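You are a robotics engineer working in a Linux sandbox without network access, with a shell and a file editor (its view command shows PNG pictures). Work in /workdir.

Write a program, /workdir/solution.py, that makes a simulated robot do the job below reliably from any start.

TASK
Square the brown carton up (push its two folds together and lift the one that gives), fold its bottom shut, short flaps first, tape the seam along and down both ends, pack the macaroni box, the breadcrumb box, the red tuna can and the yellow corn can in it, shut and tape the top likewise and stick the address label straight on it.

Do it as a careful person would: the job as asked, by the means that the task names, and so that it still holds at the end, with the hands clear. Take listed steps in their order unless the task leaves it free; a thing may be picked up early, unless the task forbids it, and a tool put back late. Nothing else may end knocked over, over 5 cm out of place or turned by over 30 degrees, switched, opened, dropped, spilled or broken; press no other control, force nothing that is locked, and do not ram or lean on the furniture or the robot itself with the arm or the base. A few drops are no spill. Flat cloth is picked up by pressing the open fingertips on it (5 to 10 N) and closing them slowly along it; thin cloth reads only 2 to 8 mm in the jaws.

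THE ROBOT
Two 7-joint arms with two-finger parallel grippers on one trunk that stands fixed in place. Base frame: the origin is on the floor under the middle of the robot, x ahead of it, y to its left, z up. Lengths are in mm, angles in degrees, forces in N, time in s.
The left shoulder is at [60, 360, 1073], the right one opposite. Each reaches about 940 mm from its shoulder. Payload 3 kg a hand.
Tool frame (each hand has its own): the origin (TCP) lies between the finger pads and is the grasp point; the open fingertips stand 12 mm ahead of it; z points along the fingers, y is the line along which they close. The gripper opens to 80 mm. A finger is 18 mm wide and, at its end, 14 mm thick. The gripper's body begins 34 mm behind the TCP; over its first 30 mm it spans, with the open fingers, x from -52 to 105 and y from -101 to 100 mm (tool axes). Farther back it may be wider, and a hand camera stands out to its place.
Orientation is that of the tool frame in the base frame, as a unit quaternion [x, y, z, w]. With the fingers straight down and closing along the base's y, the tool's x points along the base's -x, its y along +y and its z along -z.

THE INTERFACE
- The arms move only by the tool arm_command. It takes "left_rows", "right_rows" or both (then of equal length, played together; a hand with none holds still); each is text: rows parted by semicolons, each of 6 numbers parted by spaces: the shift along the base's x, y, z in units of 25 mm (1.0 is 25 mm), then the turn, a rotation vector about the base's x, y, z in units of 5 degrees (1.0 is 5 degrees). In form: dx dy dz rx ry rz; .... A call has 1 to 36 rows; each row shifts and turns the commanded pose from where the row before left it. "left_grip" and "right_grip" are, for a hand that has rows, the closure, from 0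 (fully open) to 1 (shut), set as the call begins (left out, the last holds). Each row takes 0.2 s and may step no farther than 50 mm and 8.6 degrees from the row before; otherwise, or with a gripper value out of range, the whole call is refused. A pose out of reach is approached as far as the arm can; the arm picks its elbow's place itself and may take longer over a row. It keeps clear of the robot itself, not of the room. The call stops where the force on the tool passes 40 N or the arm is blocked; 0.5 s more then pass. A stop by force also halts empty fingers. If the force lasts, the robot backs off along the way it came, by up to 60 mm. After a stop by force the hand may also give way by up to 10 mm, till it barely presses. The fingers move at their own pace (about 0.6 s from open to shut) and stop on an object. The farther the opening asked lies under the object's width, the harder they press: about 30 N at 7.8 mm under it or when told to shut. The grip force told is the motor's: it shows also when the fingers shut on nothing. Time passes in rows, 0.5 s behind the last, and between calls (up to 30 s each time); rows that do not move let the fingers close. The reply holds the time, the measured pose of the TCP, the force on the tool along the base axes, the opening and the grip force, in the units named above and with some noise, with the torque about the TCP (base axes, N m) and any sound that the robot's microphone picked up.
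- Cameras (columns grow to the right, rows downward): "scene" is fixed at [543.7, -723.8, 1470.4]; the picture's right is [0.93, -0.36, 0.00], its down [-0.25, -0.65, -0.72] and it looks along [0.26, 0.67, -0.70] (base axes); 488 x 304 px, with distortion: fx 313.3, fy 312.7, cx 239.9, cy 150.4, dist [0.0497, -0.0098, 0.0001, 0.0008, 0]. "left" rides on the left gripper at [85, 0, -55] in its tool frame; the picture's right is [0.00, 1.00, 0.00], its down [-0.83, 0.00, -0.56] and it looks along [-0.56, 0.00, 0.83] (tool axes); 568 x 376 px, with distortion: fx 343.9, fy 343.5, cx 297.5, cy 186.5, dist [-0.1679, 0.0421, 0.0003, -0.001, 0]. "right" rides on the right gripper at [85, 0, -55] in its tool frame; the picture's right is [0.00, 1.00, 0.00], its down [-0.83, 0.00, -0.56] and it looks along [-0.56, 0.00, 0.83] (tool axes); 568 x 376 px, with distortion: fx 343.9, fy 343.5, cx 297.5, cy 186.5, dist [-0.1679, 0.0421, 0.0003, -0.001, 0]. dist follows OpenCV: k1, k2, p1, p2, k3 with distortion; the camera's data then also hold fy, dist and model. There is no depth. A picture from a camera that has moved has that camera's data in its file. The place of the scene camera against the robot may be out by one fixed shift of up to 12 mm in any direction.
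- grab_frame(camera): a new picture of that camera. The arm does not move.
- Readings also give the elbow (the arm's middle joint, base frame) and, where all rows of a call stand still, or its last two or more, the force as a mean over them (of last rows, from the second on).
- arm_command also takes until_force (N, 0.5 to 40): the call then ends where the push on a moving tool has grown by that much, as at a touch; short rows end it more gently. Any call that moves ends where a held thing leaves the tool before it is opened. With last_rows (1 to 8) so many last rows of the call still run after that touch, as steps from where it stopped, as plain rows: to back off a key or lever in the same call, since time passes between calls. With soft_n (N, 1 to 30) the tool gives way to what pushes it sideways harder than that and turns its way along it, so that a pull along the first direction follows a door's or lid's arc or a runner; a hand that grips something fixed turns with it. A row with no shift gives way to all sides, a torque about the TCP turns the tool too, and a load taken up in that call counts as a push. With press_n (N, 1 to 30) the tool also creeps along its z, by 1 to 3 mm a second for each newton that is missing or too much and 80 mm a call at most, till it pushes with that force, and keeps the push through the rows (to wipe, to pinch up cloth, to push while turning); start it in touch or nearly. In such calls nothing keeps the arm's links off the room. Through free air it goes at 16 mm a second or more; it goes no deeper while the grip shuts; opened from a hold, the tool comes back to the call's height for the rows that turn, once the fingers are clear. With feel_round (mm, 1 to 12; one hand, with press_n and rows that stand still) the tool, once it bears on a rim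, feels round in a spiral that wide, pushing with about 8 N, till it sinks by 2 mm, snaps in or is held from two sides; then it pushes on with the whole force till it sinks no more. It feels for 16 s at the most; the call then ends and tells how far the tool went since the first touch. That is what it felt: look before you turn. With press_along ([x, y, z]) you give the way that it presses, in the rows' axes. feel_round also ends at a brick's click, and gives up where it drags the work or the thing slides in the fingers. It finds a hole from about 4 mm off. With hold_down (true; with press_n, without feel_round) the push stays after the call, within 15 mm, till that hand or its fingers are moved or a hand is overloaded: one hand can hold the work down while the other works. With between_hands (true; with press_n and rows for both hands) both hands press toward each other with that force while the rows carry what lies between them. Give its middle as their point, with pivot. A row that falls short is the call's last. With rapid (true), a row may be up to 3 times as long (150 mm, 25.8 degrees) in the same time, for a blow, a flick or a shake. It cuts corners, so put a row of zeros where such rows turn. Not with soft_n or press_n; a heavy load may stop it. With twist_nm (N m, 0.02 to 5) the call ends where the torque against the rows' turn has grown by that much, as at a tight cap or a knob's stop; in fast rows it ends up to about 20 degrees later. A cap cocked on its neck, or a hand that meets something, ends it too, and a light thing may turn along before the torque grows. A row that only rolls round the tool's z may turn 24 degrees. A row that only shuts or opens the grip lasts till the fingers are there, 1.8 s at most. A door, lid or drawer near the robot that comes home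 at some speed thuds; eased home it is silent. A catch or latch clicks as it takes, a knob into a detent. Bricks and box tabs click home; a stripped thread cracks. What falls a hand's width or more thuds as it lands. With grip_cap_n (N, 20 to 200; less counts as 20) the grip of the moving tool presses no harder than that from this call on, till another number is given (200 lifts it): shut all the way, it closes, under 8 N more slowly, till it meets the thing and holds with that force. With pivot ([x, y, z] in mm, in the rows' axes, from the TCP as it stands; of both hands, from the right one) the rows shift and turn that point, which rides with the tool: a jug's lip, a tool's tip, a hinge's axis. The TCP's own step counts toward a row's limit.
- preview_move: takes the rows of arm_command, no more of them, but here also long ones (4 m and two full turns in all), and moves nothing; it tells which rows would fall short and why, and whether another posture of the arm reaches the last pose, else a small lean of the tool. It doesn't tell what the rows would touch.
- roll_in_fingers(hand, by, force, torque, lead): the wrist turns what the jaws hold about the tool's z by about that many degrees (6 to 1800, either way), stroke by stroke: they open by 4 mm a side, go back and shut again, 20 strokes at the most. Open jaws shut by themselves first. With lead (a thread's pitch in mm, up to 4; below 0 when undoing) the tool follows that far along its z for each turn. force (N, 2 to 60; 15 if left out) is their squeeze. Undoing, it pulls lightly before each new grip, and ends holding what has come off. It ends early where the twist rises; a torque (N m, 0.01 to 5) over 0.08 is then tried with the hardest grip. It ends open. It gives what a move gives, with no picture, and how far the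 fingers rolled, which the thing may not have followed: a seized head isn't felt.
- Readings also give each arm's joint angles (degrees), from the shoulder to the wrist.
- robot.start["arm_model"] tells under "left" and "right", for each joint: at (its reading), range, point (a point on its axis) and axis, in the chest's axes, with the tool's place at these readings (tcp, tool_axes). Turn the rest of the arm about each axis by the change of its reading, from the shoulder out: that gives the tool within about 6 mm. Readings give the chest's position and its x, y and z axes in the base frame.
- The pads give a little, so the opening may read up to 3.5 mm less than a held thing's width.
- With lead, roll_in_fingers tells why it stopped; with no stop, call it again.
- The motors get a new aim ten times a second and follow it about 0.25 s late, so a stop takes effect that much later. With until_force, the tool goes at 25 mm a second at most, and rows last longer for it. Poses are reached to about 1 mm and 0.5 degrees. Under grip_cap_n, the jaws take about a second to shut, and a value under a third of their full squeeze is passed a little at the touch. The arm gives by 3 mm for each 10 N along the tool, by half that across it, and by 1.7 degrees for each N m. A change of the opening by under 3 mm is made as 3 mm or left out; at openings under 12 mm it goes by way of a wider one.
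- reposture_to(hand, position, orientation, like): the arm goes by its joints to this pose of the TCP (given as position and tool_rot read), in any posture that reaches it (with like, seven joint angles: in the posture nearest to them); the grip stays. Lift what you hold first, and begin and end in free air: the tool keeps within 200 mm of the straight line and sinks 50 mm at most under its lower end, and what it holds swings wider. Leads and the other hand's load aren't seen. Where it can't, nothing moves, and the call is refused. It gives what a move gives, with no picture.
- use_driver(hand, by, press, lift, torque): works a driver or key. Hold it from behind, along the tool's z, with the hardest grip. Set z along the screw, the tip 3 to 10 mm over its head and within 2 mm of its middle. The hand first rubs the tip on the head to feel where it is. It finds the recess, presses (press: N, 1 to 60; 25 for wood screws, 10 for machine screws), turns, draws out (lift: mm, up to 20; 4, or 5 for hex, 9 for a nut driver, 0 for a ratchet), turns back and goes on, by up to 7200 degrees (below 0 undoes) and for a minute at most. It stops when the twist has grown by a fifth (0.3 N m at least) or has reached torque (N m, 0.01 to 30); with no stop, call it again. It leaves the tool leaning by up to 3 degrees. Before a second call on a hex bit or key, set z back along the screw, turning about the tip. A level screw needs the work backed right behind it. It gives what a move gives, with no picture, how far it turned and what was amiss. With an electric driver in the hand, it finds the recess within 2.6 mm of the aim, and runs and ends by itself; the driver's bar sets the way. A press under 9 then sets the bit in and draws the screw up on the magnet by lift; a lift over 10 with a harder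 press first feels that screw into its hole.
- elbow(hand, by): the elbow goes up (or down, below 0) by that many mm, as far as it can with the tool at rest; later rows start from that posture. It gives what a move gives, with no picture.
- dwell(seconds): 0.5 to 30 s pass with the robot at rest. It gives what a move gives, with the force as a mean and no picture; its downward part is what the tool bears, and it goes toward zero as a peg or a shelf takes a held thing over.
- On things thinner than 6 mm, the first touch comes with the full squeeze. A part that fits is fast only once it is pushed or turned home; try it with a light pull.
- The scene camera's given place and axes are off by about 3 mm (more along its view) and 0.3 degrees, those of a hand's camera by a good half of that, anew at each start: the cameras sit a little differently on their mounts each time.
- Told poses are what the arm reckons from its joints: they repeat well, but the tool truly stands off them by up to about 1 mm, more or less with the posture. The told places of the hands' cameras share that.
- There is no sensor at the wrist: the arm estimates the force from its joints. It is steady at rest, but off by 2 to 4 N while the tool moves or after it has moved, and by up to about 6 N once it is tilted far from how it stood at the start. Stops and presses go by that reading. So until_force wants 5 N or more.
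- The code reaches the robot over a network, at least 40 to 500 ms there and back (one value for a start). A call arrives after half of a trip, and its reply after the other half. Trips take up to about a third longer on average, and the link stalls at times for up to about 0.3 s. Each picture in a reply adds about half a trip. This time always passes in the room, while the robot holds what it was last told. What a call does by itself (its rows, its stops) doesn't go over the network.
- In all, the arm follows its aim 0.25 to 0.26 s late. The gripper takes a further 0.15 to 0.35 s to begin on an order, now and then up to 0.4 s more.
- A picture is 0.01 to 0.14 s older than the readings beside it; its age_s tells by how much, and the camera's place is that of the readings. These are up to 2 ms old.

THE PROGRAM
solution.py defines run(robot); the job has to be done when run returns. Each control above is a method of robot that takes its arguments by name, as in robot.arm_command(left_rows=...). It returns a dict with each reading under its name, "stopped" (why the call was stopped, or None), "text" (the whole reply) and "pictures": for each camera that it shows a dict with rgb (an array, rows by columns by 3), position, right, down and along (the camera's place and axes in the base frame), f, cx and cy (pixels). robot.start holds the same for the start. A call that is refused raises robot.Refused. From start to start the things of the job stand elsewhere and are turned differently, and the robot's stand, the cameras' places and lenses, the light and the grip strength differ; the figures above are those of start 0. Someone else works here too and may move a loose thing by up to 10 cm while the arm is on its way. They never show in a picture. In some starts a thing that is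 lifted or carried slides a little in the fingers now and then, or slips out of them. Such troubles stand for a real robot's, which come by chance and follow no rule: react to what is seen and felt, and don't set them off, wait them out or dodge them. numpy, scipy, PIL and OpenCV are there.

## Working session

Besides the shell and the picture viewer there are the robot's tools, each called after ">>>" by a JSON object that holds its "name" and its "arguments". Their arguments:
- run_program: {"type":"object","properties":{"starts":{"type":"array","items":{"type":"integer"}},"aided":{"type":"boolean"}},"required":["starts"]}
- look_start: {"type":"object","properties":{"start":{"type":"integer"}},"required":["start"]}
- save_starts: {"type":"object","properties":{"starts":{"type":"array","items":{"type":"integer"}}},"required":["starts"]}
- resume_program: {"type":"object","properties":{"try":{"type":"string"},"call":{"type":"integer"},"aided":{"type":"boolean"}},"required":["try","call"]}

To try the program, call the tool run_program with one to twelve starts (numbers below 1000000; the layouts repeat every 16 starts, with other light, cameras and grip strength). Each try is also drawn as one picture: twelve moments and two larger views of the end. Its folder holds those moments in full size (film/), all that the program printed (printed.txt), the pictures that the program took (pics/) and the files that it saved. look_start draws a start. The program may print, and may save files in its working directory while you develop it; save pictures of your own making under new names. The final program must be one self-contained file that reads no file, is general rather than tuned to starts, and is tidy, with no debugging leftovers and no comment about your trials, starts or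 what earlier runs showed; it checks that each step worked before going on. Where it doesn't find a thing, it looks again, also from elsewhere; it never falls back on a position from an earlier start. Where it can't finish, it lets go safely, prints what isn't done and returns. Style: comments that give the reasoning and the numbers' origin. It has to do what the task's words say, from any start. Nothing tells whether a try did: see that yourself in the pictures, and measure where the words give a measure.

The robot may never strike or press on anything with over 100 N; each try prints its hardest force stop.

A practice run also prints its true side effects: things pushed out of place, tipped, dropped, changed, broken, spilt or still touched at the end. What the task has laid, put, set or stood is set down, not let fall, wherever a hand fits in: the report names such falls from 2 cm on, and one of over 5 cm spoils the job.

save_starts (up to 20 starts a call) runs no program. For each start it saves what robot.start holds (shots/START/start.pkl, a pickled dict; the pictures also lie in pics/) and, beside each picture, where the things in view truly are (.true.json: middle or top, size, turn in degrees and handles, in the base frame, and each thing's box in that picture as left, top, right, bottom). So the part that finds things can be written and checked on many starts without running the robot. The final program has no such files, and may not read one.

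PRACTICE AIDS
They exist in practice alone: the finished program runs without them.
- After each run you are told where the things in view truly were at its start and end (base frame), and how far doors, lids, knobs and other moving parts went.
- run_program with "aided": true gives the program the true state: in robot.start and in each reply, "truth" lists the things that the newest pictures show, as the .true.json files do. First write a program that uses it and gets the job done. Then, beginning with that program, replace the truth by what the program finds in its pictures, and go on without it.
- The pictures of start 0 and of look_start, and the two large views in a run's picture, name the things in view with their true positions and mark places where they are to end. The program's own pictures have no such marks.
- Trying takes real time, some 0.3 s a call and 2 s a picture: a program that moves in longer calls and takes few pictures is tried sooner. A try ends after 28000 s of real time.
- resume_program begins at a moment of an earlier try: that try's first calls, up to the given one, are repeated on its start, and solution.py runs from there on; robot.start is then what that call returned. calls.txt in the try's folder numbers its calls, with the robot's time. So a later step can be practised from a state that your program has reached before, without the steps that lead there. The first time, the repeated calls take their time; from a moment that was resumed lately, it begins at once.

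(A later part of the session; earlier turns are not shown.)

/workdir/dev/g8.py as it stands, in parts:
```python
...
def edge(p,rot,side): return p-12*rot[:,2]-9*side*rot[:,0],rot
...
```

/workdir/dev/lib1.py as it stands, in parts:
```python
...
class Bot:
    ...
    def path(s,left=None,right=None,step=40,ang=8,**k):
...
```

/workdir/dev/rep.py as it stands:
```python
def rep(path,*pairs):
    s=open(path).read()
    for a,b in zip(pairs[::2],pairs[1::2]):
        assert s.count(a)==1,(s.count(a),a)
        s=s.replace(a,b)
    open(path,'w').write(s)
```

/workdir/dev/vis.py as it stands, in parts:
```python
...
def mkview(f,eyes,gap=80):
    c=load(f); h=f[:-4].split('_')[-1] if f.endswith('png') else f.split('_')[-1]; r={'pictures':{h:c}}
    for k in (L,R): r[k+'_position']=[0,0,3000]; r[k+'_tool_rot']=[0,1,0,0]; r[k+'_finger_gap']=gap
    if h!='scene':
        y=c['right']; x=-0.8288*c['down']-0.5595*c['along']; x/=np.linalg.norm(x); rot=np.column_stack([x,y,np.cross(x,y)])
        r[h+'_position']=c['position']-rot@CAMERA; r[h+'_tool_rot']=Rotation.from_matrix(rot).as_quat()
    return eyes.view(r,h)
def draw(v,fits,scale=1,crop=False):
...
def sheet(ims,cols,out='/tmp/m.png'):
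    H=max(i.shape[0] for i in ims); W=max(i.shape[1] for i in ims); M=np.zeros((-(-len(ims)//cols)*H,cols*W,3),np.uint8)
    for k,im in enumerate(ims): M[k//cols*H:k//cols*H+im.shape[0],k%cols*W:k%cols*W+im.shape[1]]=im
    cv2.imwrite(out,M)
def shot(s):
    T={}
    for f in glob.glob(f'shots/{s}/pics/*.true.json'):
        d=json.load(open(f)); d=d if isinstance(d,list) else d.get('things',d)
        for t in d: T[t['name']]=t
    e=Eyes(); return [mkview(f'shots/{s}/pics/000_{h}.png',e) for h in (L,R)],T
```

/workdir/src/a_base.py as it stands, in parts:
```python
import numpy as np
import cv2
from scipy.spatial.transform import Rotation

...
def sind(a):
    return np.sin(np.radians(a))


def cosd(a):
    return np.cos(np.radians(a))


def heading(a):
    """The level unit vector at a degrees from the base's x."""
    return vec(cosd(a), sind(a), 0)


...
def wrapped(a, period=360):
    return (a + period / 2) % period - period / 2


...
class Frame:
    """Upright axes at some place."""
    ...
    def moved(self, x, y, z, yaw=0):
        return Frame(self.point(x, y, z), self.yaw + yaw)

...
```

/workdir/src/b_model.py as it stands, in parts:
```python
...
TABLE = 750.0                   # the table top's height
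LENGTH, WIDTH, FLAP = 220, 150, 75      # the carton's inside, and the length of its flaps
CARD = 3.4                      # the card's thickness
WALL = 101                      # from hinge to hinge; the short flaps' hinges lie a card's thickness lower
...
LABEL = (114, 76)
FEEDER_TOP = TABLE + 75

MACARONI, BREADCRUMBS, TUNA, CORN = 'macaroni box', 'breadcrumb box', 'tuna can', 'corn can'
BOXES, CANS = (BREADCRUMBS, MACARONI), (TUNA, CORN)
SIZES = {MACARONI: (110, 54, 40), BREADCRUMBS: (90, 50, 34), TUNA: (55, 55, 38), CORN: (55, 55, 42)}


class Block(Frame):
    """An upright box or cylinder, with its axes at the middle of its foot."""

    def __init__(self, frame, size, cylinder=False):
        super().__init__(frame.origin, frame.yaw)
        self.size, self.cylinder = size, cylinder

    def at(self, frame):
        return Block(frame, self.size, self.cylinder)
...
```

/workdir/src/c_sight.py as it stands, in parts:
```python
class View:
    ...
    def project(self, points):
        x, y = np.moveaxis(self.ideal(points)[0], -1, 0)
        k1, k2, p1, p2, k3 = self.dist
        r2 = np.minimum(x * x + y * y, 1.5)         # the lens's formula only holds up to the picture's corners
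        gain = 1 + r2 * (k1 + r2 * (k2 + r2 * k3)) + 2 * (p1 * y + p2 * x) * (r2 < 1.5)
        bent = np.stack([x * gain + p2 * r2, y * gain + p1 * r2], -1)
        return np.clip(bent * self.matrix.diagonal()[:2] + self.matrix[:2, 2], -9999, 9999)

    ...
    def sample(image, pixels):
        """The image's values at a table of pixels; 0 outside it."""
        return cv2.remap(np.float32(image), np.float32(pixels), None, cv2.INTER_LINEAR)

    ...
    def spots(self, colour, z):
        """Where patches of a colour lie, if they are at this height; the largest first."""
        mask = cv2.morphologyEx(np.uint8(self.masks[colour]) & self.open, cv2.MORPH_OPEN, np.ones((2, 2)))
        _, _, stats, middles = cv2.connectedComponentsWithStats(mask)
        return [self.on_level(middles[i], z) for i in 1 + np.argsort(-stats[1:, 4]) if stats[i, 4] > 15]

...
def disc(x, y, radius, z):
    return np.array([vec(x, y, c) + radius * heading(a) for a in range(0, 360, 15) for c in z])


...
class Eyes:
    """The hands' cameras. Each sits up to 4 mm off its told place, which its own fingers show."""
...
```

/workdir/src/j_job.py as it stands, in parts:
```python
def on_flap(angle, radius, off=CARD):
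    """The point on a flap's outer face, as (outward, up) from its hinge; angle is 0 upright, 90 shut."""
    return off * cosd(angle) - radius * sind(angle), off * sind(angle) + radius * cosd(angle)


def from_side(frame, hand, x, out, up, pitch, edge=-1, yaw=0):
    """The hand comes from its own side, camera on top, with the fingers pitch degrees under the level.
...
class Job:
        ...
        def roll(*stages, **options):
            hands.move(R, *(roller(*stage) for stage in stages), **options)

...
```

View /tmp/m.png

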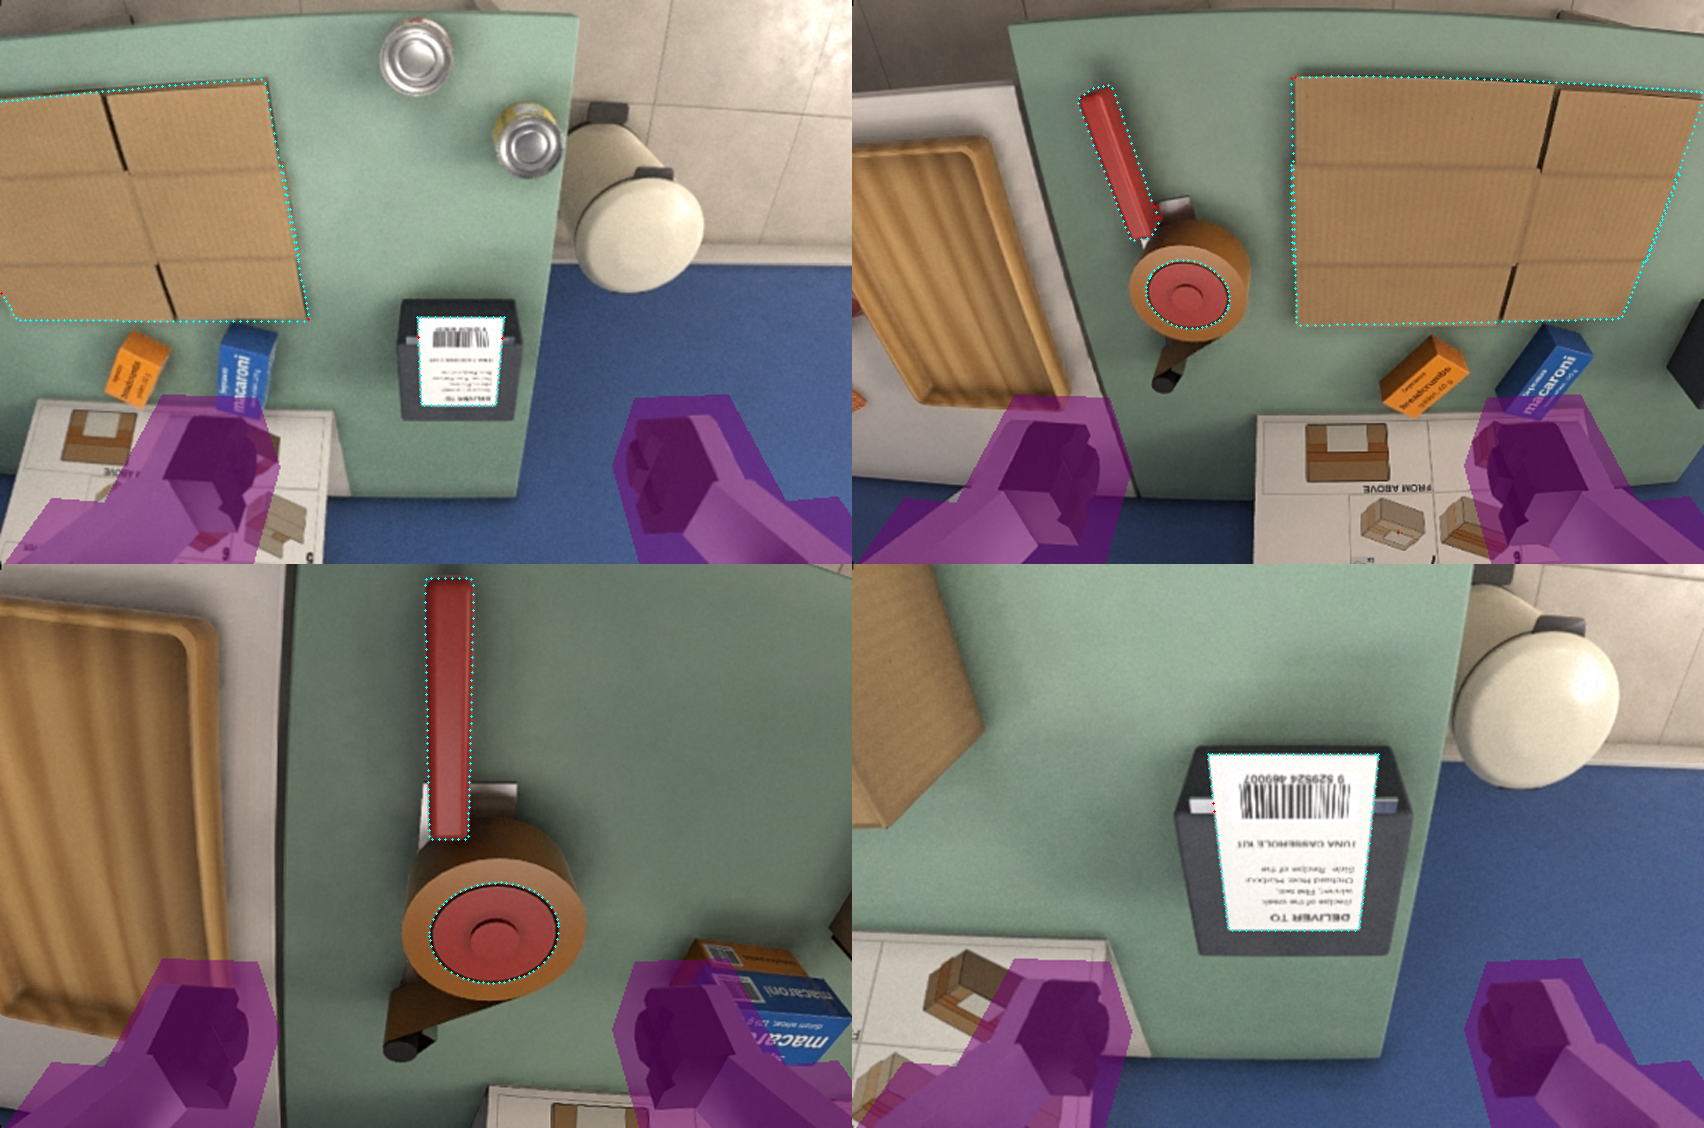

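```bash
cd /workdir && cat > src/d_find.py <<'EOF'
class NotSeen(Trouble):
    """The pictures don't show a thing, or not in the state that was expected."""


def best_fit(what, views, shape, colours, guesses, extras=(), least=0.55):
    """The best Fit from these first guesses; one that leaves no doubt ends the search."""
    best = None
    for guess in guesses:
        fit = Fit(views, shape, colours, guess, extras)
        if fit.filled > 0.8 and fit.edged > (best.edged if best else least):
            best = fit
            if fit.edged > (1 + least) / 2:
                break
    if best is None:
        raise NotSeen('did not see ' + what)
    return best


def patches(views, colour, z, level, yaws):
    """Guesses from the patches of a colour that would lie over the table at the height z."""
    for view in views:
        for x, y, _ in [spot for spot in view.spots(colour, z) if 450 < spot[0] < 1020 and abs(spot[1]) < 750][:6]:
            yield from (Frame((x, y, level), yaw) for yaw in yaws)


def around(guess):
    """The guess, then places up to 100 mm from it."""
    return [guess] + [guess.moved(*by * heading(a), yaw) for by, yaw in ((40, 0), (40, 20), (40, -20), (85, 0))
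                      for a in range(0, 360, 60)]


def see_table(views):
    """The x of the table's near edge and the y of its left edge."""
    xs, ys = np.arange(400, 950), np.arange(600, -500, -1)
    plan = np.stack(np.broadcast_arrays(xs[:, None], ys, TABLE), -1)
    green = np.max([view.sample(view.masks['table'] * view.open, view.project(plan)) for view in views], 0) > 0.5
    green = cv2.morphologyEx(np.uint8(green), cv2.MORPH_OPEN, np.ones((9, 9))) > 0
    if green.mean() < 0.1:
        raise NotSeen('did not see the table')
    # Things hide parts of the edges, so the outer quarter of the readings counts.
    return (np.percentile(xs[green.argmax(0)[green.any(0)]], 25), np.percentile(ys[green.argmax(1)[green.any(1)]], 75))


def see_flat(views, guess=None):
    """The middle of the flat carton, y toward its left fold. Each layer has one long and one short wall."""
    wall, reach, fold = WALL / 2, WALL / 2 + FLAP, (LENGTH + WIDTH) / 2
    parts = [box((-reach, reach), (-32, fold - 3), (0, CARD)), box((-reach, reach), (3 - fold, 32), (8.5, 12)),
             box((CARD - reach, reach - CARD), (3 - fold, fold - 3), (3, 8)), box((-wall, wall), (-fold, fold), (3, 8))]
    guesses = chain([guess] if guess else [], patches(views, 'brown', TABLE + 10, TABLE, (0, -20, 20)),
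                    around(guess) if guess else [])
    return best_fit('the flat carton', views, lambda: parts, ['brown'], guesses).frame


def see_goods(views, name, guess=None):
    length, width, height = SIZES[name]
    if name in CANS:
        part, colours, yaws = disc(0, 0, width / 2, (0, height)), ['metal'], [0]
    else:
        part = box((-length / 2, length / 2), (-width / 2, width / 2), (0, height))
        colours, yaws = [COLOURS[name], 'not table'], [0, 90, 45, 135]      # glare can wash its own colour out
    guesses = chain([guess] if guess else [], patches(views, COLOURS[name], TABLE + height / 2, TABLE, yaws))
    return Block(best_fit('the ' + name, views, lambda: [part], colours, guesses).frame, SIZES[name], name in CANS)


def see_gun(views, guess=None):
    """The tape gun by its red handle and hub: the handle's middle, x toward the roll."""
    parts = [box((-58.6, 67.2), (-10.3, 10.3), (-18, 18)), disc(126, 26.4, 37.3, (27.5, 28.5))]
    guesses = chain([guess] if guess else [], patches(views, 'red', GUN_AXIS + 10, GUN_AXIS, range(0, 360, 30)))
    return best_fit('the tape gun', views, lambda: parts, ['red'], guesses, least=0.7).frame


def see_label(views, guess=None):
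    """The middle of the label's near end, x along it."""
    length, width = LABEL
    level = guess.origin[2] if guess else FEEDER_TOP
    guesses = chain([guess] if guess else [],
                    (middle.moved(-length / 2, 0, 0) for middle in patches(views, 'white', level, level, (0, -25, 25))))
    return best_fit('the label', views, lambda: [box((-1, length), (-width / 2, width / 2), (0, 0.1))], ['white'],
                    guesses, least=0.7).frame


def see_tube(views, guess):
    """The squared carton on its side: the middle of its top, and how many degrees it is short of square."""
    def shape(shear):
        tube = box((-WALL / 2 - FLAP, WALL / 2 + FLAP), (-LENGTH / 2 - CARD, LENGTH / 2 + CARD), (-WIDTH - 2 * CARD, 0))
        return [tube - np.outer(tube[:, 2] + WIDTH / 2 + CARD, Y) * sind(shear)]

    fit = best_fit('the squared carton', views, shape, ['brown'], around(guess), [(0, 10)])
    return fit.frame, fit.extras[0]


def see_carton(views, guess, long_flaps, short_flaps):
    """The standing carton, with its upper flaps at about these angles: the middle of its rim, x along the
    seam, and the angles of the left and right long flaps."""
    def flap(angle, half_width, hinge, outward, down):
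        section = [on_flap(angle, radius, off) for radius in (0, FLAP) for off in (0, CARD)]
        return np.array([(hinge + out) * outward + side * half_width * np.cross(Z, outward) + (up - down) * Z
                         for out, up in section for side in (-1, 1)])

    def shape(left, right, far, near, shear):
        x, y = LENGTH / 2 + CARD, WIDTH / 2 + CARD
        parts = [box((-x, x), (-y, y), (TABLE - guess.origin[2], 0)),
                 flap(left, LENGTH / 2 - 2, WIDTH / 2, Y, 0), flap(right, LENGTH / 2 - 2, WIDTH / 2, -Y, 0),
                 flap(far, WIDTH / 2 - 2, LENGTH / 2, X, CARD), flap(near, WIDTH / 2 - 2, LENGTH / 2, -X, CARD)]
        return [part + np.outer(part[:, 1], X) * sind(shear) for part in parts]

    extras = [(long_flaps, 10)] * 2 + [(short_flaps, 10)] * 2 + [(0, 2)]
    fit = best_fit('the carton as it should stand', views, shape, ['brown'], around(guess), extras)
    return fit.frame, fit.extras[:2]
EOF
python3 - <<'EOF'
import sys; sys.path.insert(0,'dev')
from rep import rep
f='''def on_flap(angle, radius, off=CARD):
    """The point on a flap's outer face, as (outward, up) from its hinge; angle is 0 upright, 90 shut."""
    return off * cosd(angle) - radius * sind(angle), off * sind(angle) + radius * cosd(angle)


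'''
rep('src/j_job.py',f,'')
rep('src/b_model.py','class Block(',f+'class Block(','FEEDER_TOP = TABLE + 75\n','FEEDER_TOP = TABLE + 75\nGUN_AXIS = TABLE + 29           # the middle of the tape gun\'s handle as it lies\n',
"CORN: (55, 55, 42)}\n","CORN: (55, 55, 42)}\nCOLOURS = {MACARONI: 'blue', BREADCRUMBS: 'orange', TUNA: 'red', CORN: 'yellow'}\n")
rep('src/a_base.py','import numpy as np\nimport cv2\n','from itertools import chain\n\nimport cv2\nimport numpy as np\n')
EOF
cat > /tmp/t5.py <<'EOF'
exec(open('/workdir/dev/vis.py').read())
import re
LAST=[]; _bf=best_fit
def best_fit(*a,**k):
    f=_bf(*a,**k); LAST.append(f); return f
TN={MACARONI:'macaroni box',BREADCRUMBS:'breadcrumb box',TUNA:'red tuna can',CORN:'yellow corn can'}
for s in (11,2,6,15):
    _,T=shot(s); e=Eyes(); [mkview(f'runs/029_start{s}/pics/000_{h}.png',e) for h in (L,R)]
    views=[mkview(f'runs/029_start{s}/pics/{n}.png',e) for n in ('002_left','003_right')]; t0=time.time(); o=[str(np.array(see_table(views)))]
    def go(n,fn,tr):
        try: f=fn(); o.append('%s %s %.1f %.2f'%(n[:4],(f.origin-tr.origin)[:2],wrapped(f.yaw-tr.yaw,180) if 'can' not in n else 0,LAST[-1].edged))
        except Trouble as x: o.append(str(x))
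    t=T['brown carton']; go('flat',lambda:see_flat(views),Frame((t['centre'][0],t['centre'][1],TABLE),t['yaw']+90).moved(0,-75,0))
    for n in SIZES: t=T[TN[n]]; go(n,lambda:see_goods(views,n),Frame(t['centre'],t['yaw']))
    t=T.get('red tape gun',{'handles':[[0,0,0]],'yaw':0}); go('gun',lambda:see_gun(views),Frame(t['handles'][0],t['yaw']))
    t=T['address label']; go('label',lambda:see_label(views),Frame(t['centre'],t['yaw']+90).moved(-57,0,0))
    print(s,'%.1fs'%(time.time()-t0),' | '.join(o))
ims=[]; e=Eyes()
d0=sorted(glob.glob('runs/030_start11/pics/*.png')); print([os.path.basename(x)[:-4] for x in d0])
[mkview(f'runs/030_start11/pics/{n}.png',e) for n in ('000_left','000_right','002_left','003_right')]
pairs=[x for x,y in zip(d0,d0[1:]) if x.endswith('left.png') and y.endswith('right.png') and int(x.split('/')[-1][:3])>50]
def pair(f):
    n=int(os.path.basename(f)[:3]); return [mkview(f,e),mkview(os.path.dirname(f)+'/%03d_right.png'%(n+1),e)]
v=pair(pairs[0]); f,sh=see_tube(v,Frame((670,-126,906.8))); print('tube',f.origin,f.yaw,sh,LAST[-1].edged); ims+=[draw(x,[LAST[-1]]) for x in v]
d='runs/031_start11/pics/'
for fn,z,yaw,lf,sf in [(pairs[1],927,-90,0,0),(pairs[2],927,-90,0,77),(d+'116_left.png',927,0,0,77),(d+'125_left.png',927,0,-35,77),(d+'169_left.png',927,0,90,90),(d+'188_left.png',854.5,0,0,0),(d+'196_left.png',854.5,0,-46,0),(d+'267_left.png',854.5,0,-46,0),(d+'281_left.png',854.5,0,-46,75),(d+'322_left.png',854.5,0,90,90)]:
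    v=pair(fn); t0=time.time(); f,a=see_carton(v,Frame((668,-125,z),yaw),lf,sf); print(fn[-12:-4],f.origin[:2],'%.1f'%f.yaw,LAST[-1].extras,'%.2f %.2f %.1fs'%(LAST[-1].edged,LAST[-1].filled,time.time()-t0))
    if fn[-12:-9] in('125','169','188','267','281'): ims+=[draw(x,[LAST[-1]]) for x in v]
sheet([cv2.resize(i,None,fx=.85,fy=.85,interpolation=cv2.INTER_AREA) for i in ims],4)
EOF
python3 /tmp/t5.py; cat runs/030_start11/log.txt runs/031_start11/log.txt | grep -A1 'pic left' | grep TRUTH | grep -oE '(back W|left W|right W) [0-9]+@[^;]*|brown carton \[[^;]*|TRUTH' | tr '\n' ' ' | sed 's/TRUTH/\n/g' | uniq
```

```text
11 0.7s [545. 235.] | flat [-0.7 -0.1] -0.1 0.99 | maca [-1.6 -1.6] -0.3 0.98 | brea [-2.2 -0.9] -0.1 0.97 | did not see the tuna can | did not see the corn can | gun [-0.   2.9] -0.1 0.98 | labe [-1.6 -1.1] -0.3 0.96
2 0.4s [547. 236.] | flat [ 0.6 -0.3] 0.3 0.96 | maca [0.1 0.2] 0.0 0.95 | brea [-3.2  0.2] 0.4 1.00 | did not see the tuna can | corn [-1.  -0.4] 0.0 1.00 | gun [ 688.1 -521.7] 14.0 0.97 | labe [-0.4 -1.4] -0.3 0.95
6 0.9s [545. 237.] | flat [-2.1 -1.2] -1.0 0.97 | maca [-3.2  1.4] -0.5 1.00 | brea [-3.4  0.2] 0.4 0.96 | tuna [-1.9  0.2] 0.0 1.00 | corn [-1.7 -0.3] 0.0 1.00 | gun [ 664.9 -531.1] 13.1 0.98 | labe [-0.9 -0. ] 0.3 0.96
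15 2.4s [547. 138.] | flat [ 0.4 -0.5] 0.3 0.99 | maca [-0.8  0.1] -0.3 0.93 | brea [-2.8 -0.3] -0.9 1.00 | tuna [-0.5  0.3] 0.0 1.00 | corn [ 0.3 -0.4] 0.0 0.98 | gun [ 704.4 -635.9] 10.9 0.94 | labe [0.2 0.9] -0.5 0.95
['000_left', '000_right', '000_scene', '002_left', '003_right', '005_right', '013_right', '020_right', '023_right', '037_right', '043_right', '046_right', '059_right', '081_left', '082_right', '093_left', '094_right', '103_left', '104_right', '113_left', '114_right']
tube [ 669.3 -123.8  906.8] -0.5145932763349461 -2.420245192774159 0.8761609907120743
093_left [ 650.2 -124.4] -90.1 [-0.6  1.  -0.8 -0.1  0.6] 0.89 0.95 0.2s
103_left [ 651.  -123.8] -90.0 [ 0.4 -0.6 95.5 82.3 -0.1] 0.94 0.94 0.2s
116_left [ 669.3 -125.4] -0.2 [-0.2  0.9 92.  77.   2.8] 0.90 0.90 0.2s
125_left [ 668.9 -125.7] -0.1 [-33.9 -31.7  92.5  77.    2.5] 0.90 0.90 0.2s
169_left [ 671.2 -126.9] 2.3 [87.9 91.  84.6 90.   2.9] 0.94 0.89 0.2s
188_left [ 667.9 -123.8] -2.4 [ 2.1  4.5  2.1  0.1 -2.4] 0.95 0.93 0.2s
196_left [ 667.3 -123.1] -1.9 [-45.4 -45.    1.3  -1.4  -1.7] 0.90 0.86 0.2s
267_left [ 680.1 -124.2] -2.2 [-44.8 -44.9   1.2  -2.   -1.6] 0.90 0.89 0.2s
281_left [ 699.9 -124.4] -1.5 [-44.6 -44.4 110.1  75.   -1.6] 0.86 0.82 0.2s
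322_left [ 700.5 -123.7] -0.4 [90.3 91.4 86.3 90.  -2.1] 0.94 0.91 0.2s

 back W 178@[723, -275, 761] brown carton [723, -125, 752] y-90 t0 
 back W 88@[670, -123, 905] brown carton [670, -127, 752] y-90 t0 left W 92@[671, -13, 829] 
 back W 90@[728, -125, 876] brown carton [575, -124, 876] y-90 t90 left W 90@[651, -13, 876] right W 90@[652, -236, 876] 
 back W 90@[728, -124, 876] brown carton [574, -125, 876] y-90 t90 left W 90@[650, -12, 876] right W 90@[652, -236, 876] 
 back W 93@[673, -49, 876] brown carton [667, -203, 876] y0 t90 left W 87@[558, -126, 876] right W 87@[782, -126, 876] 
 back W 93@[673, -49, 876] brown carton [667, -203, 876] y0 t90 left W 87@[558, -126, 876] 
 back W 92@[673, -49, 876] brown carton [667, -203, 876] y0 t90 left W 88@[558, -126, 876] right W 88@[782, -126, 876] 
 back W 93@[672, -51, 876] brown carton [672, -205, 876] y2 t90 left W 87@[560, -132, 876] right W 87@[784, -123, 876] 
 back W 92@[668, -47, 802] brown carton [669, -200, 802] y178 t90 left W 88@[780, -128, 802] right W 88@[557, -119, 802] 
 back W 92@[667, -47, 802] brown carton [668, -201, 802] y178 t90 right W 88@[556, -120, 802] 
 back W 92@[677, -48, 802] brown carton [677, -201, 802] y178 t90 right W 88@[565, -120, 802] 
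 back W 92@[680, -48, 802] brown carton [680, -202, 802] y178 t90 right W 88@[569, -120, 802] 
 back W 93@[699, -48, 802] brown carton [702, -201, 802] y178 t90 right W 87@[589, -121, 802] 
 back W 93@[699, -47, 802] brown carton [704, -201, 802] y180 t90 right W 87@[590, -123, 802] 
 back W 93@[699, -47, 802] brown carton [704, -201, 802] y180 t90 left W 87@[813, -125, 802] 
 back W 93@[698, -46, 802] brown carton [702, -200, 802] y179 t90 left W 87@[812, -124, 802] right W 87@[588, -122, 802] 
```

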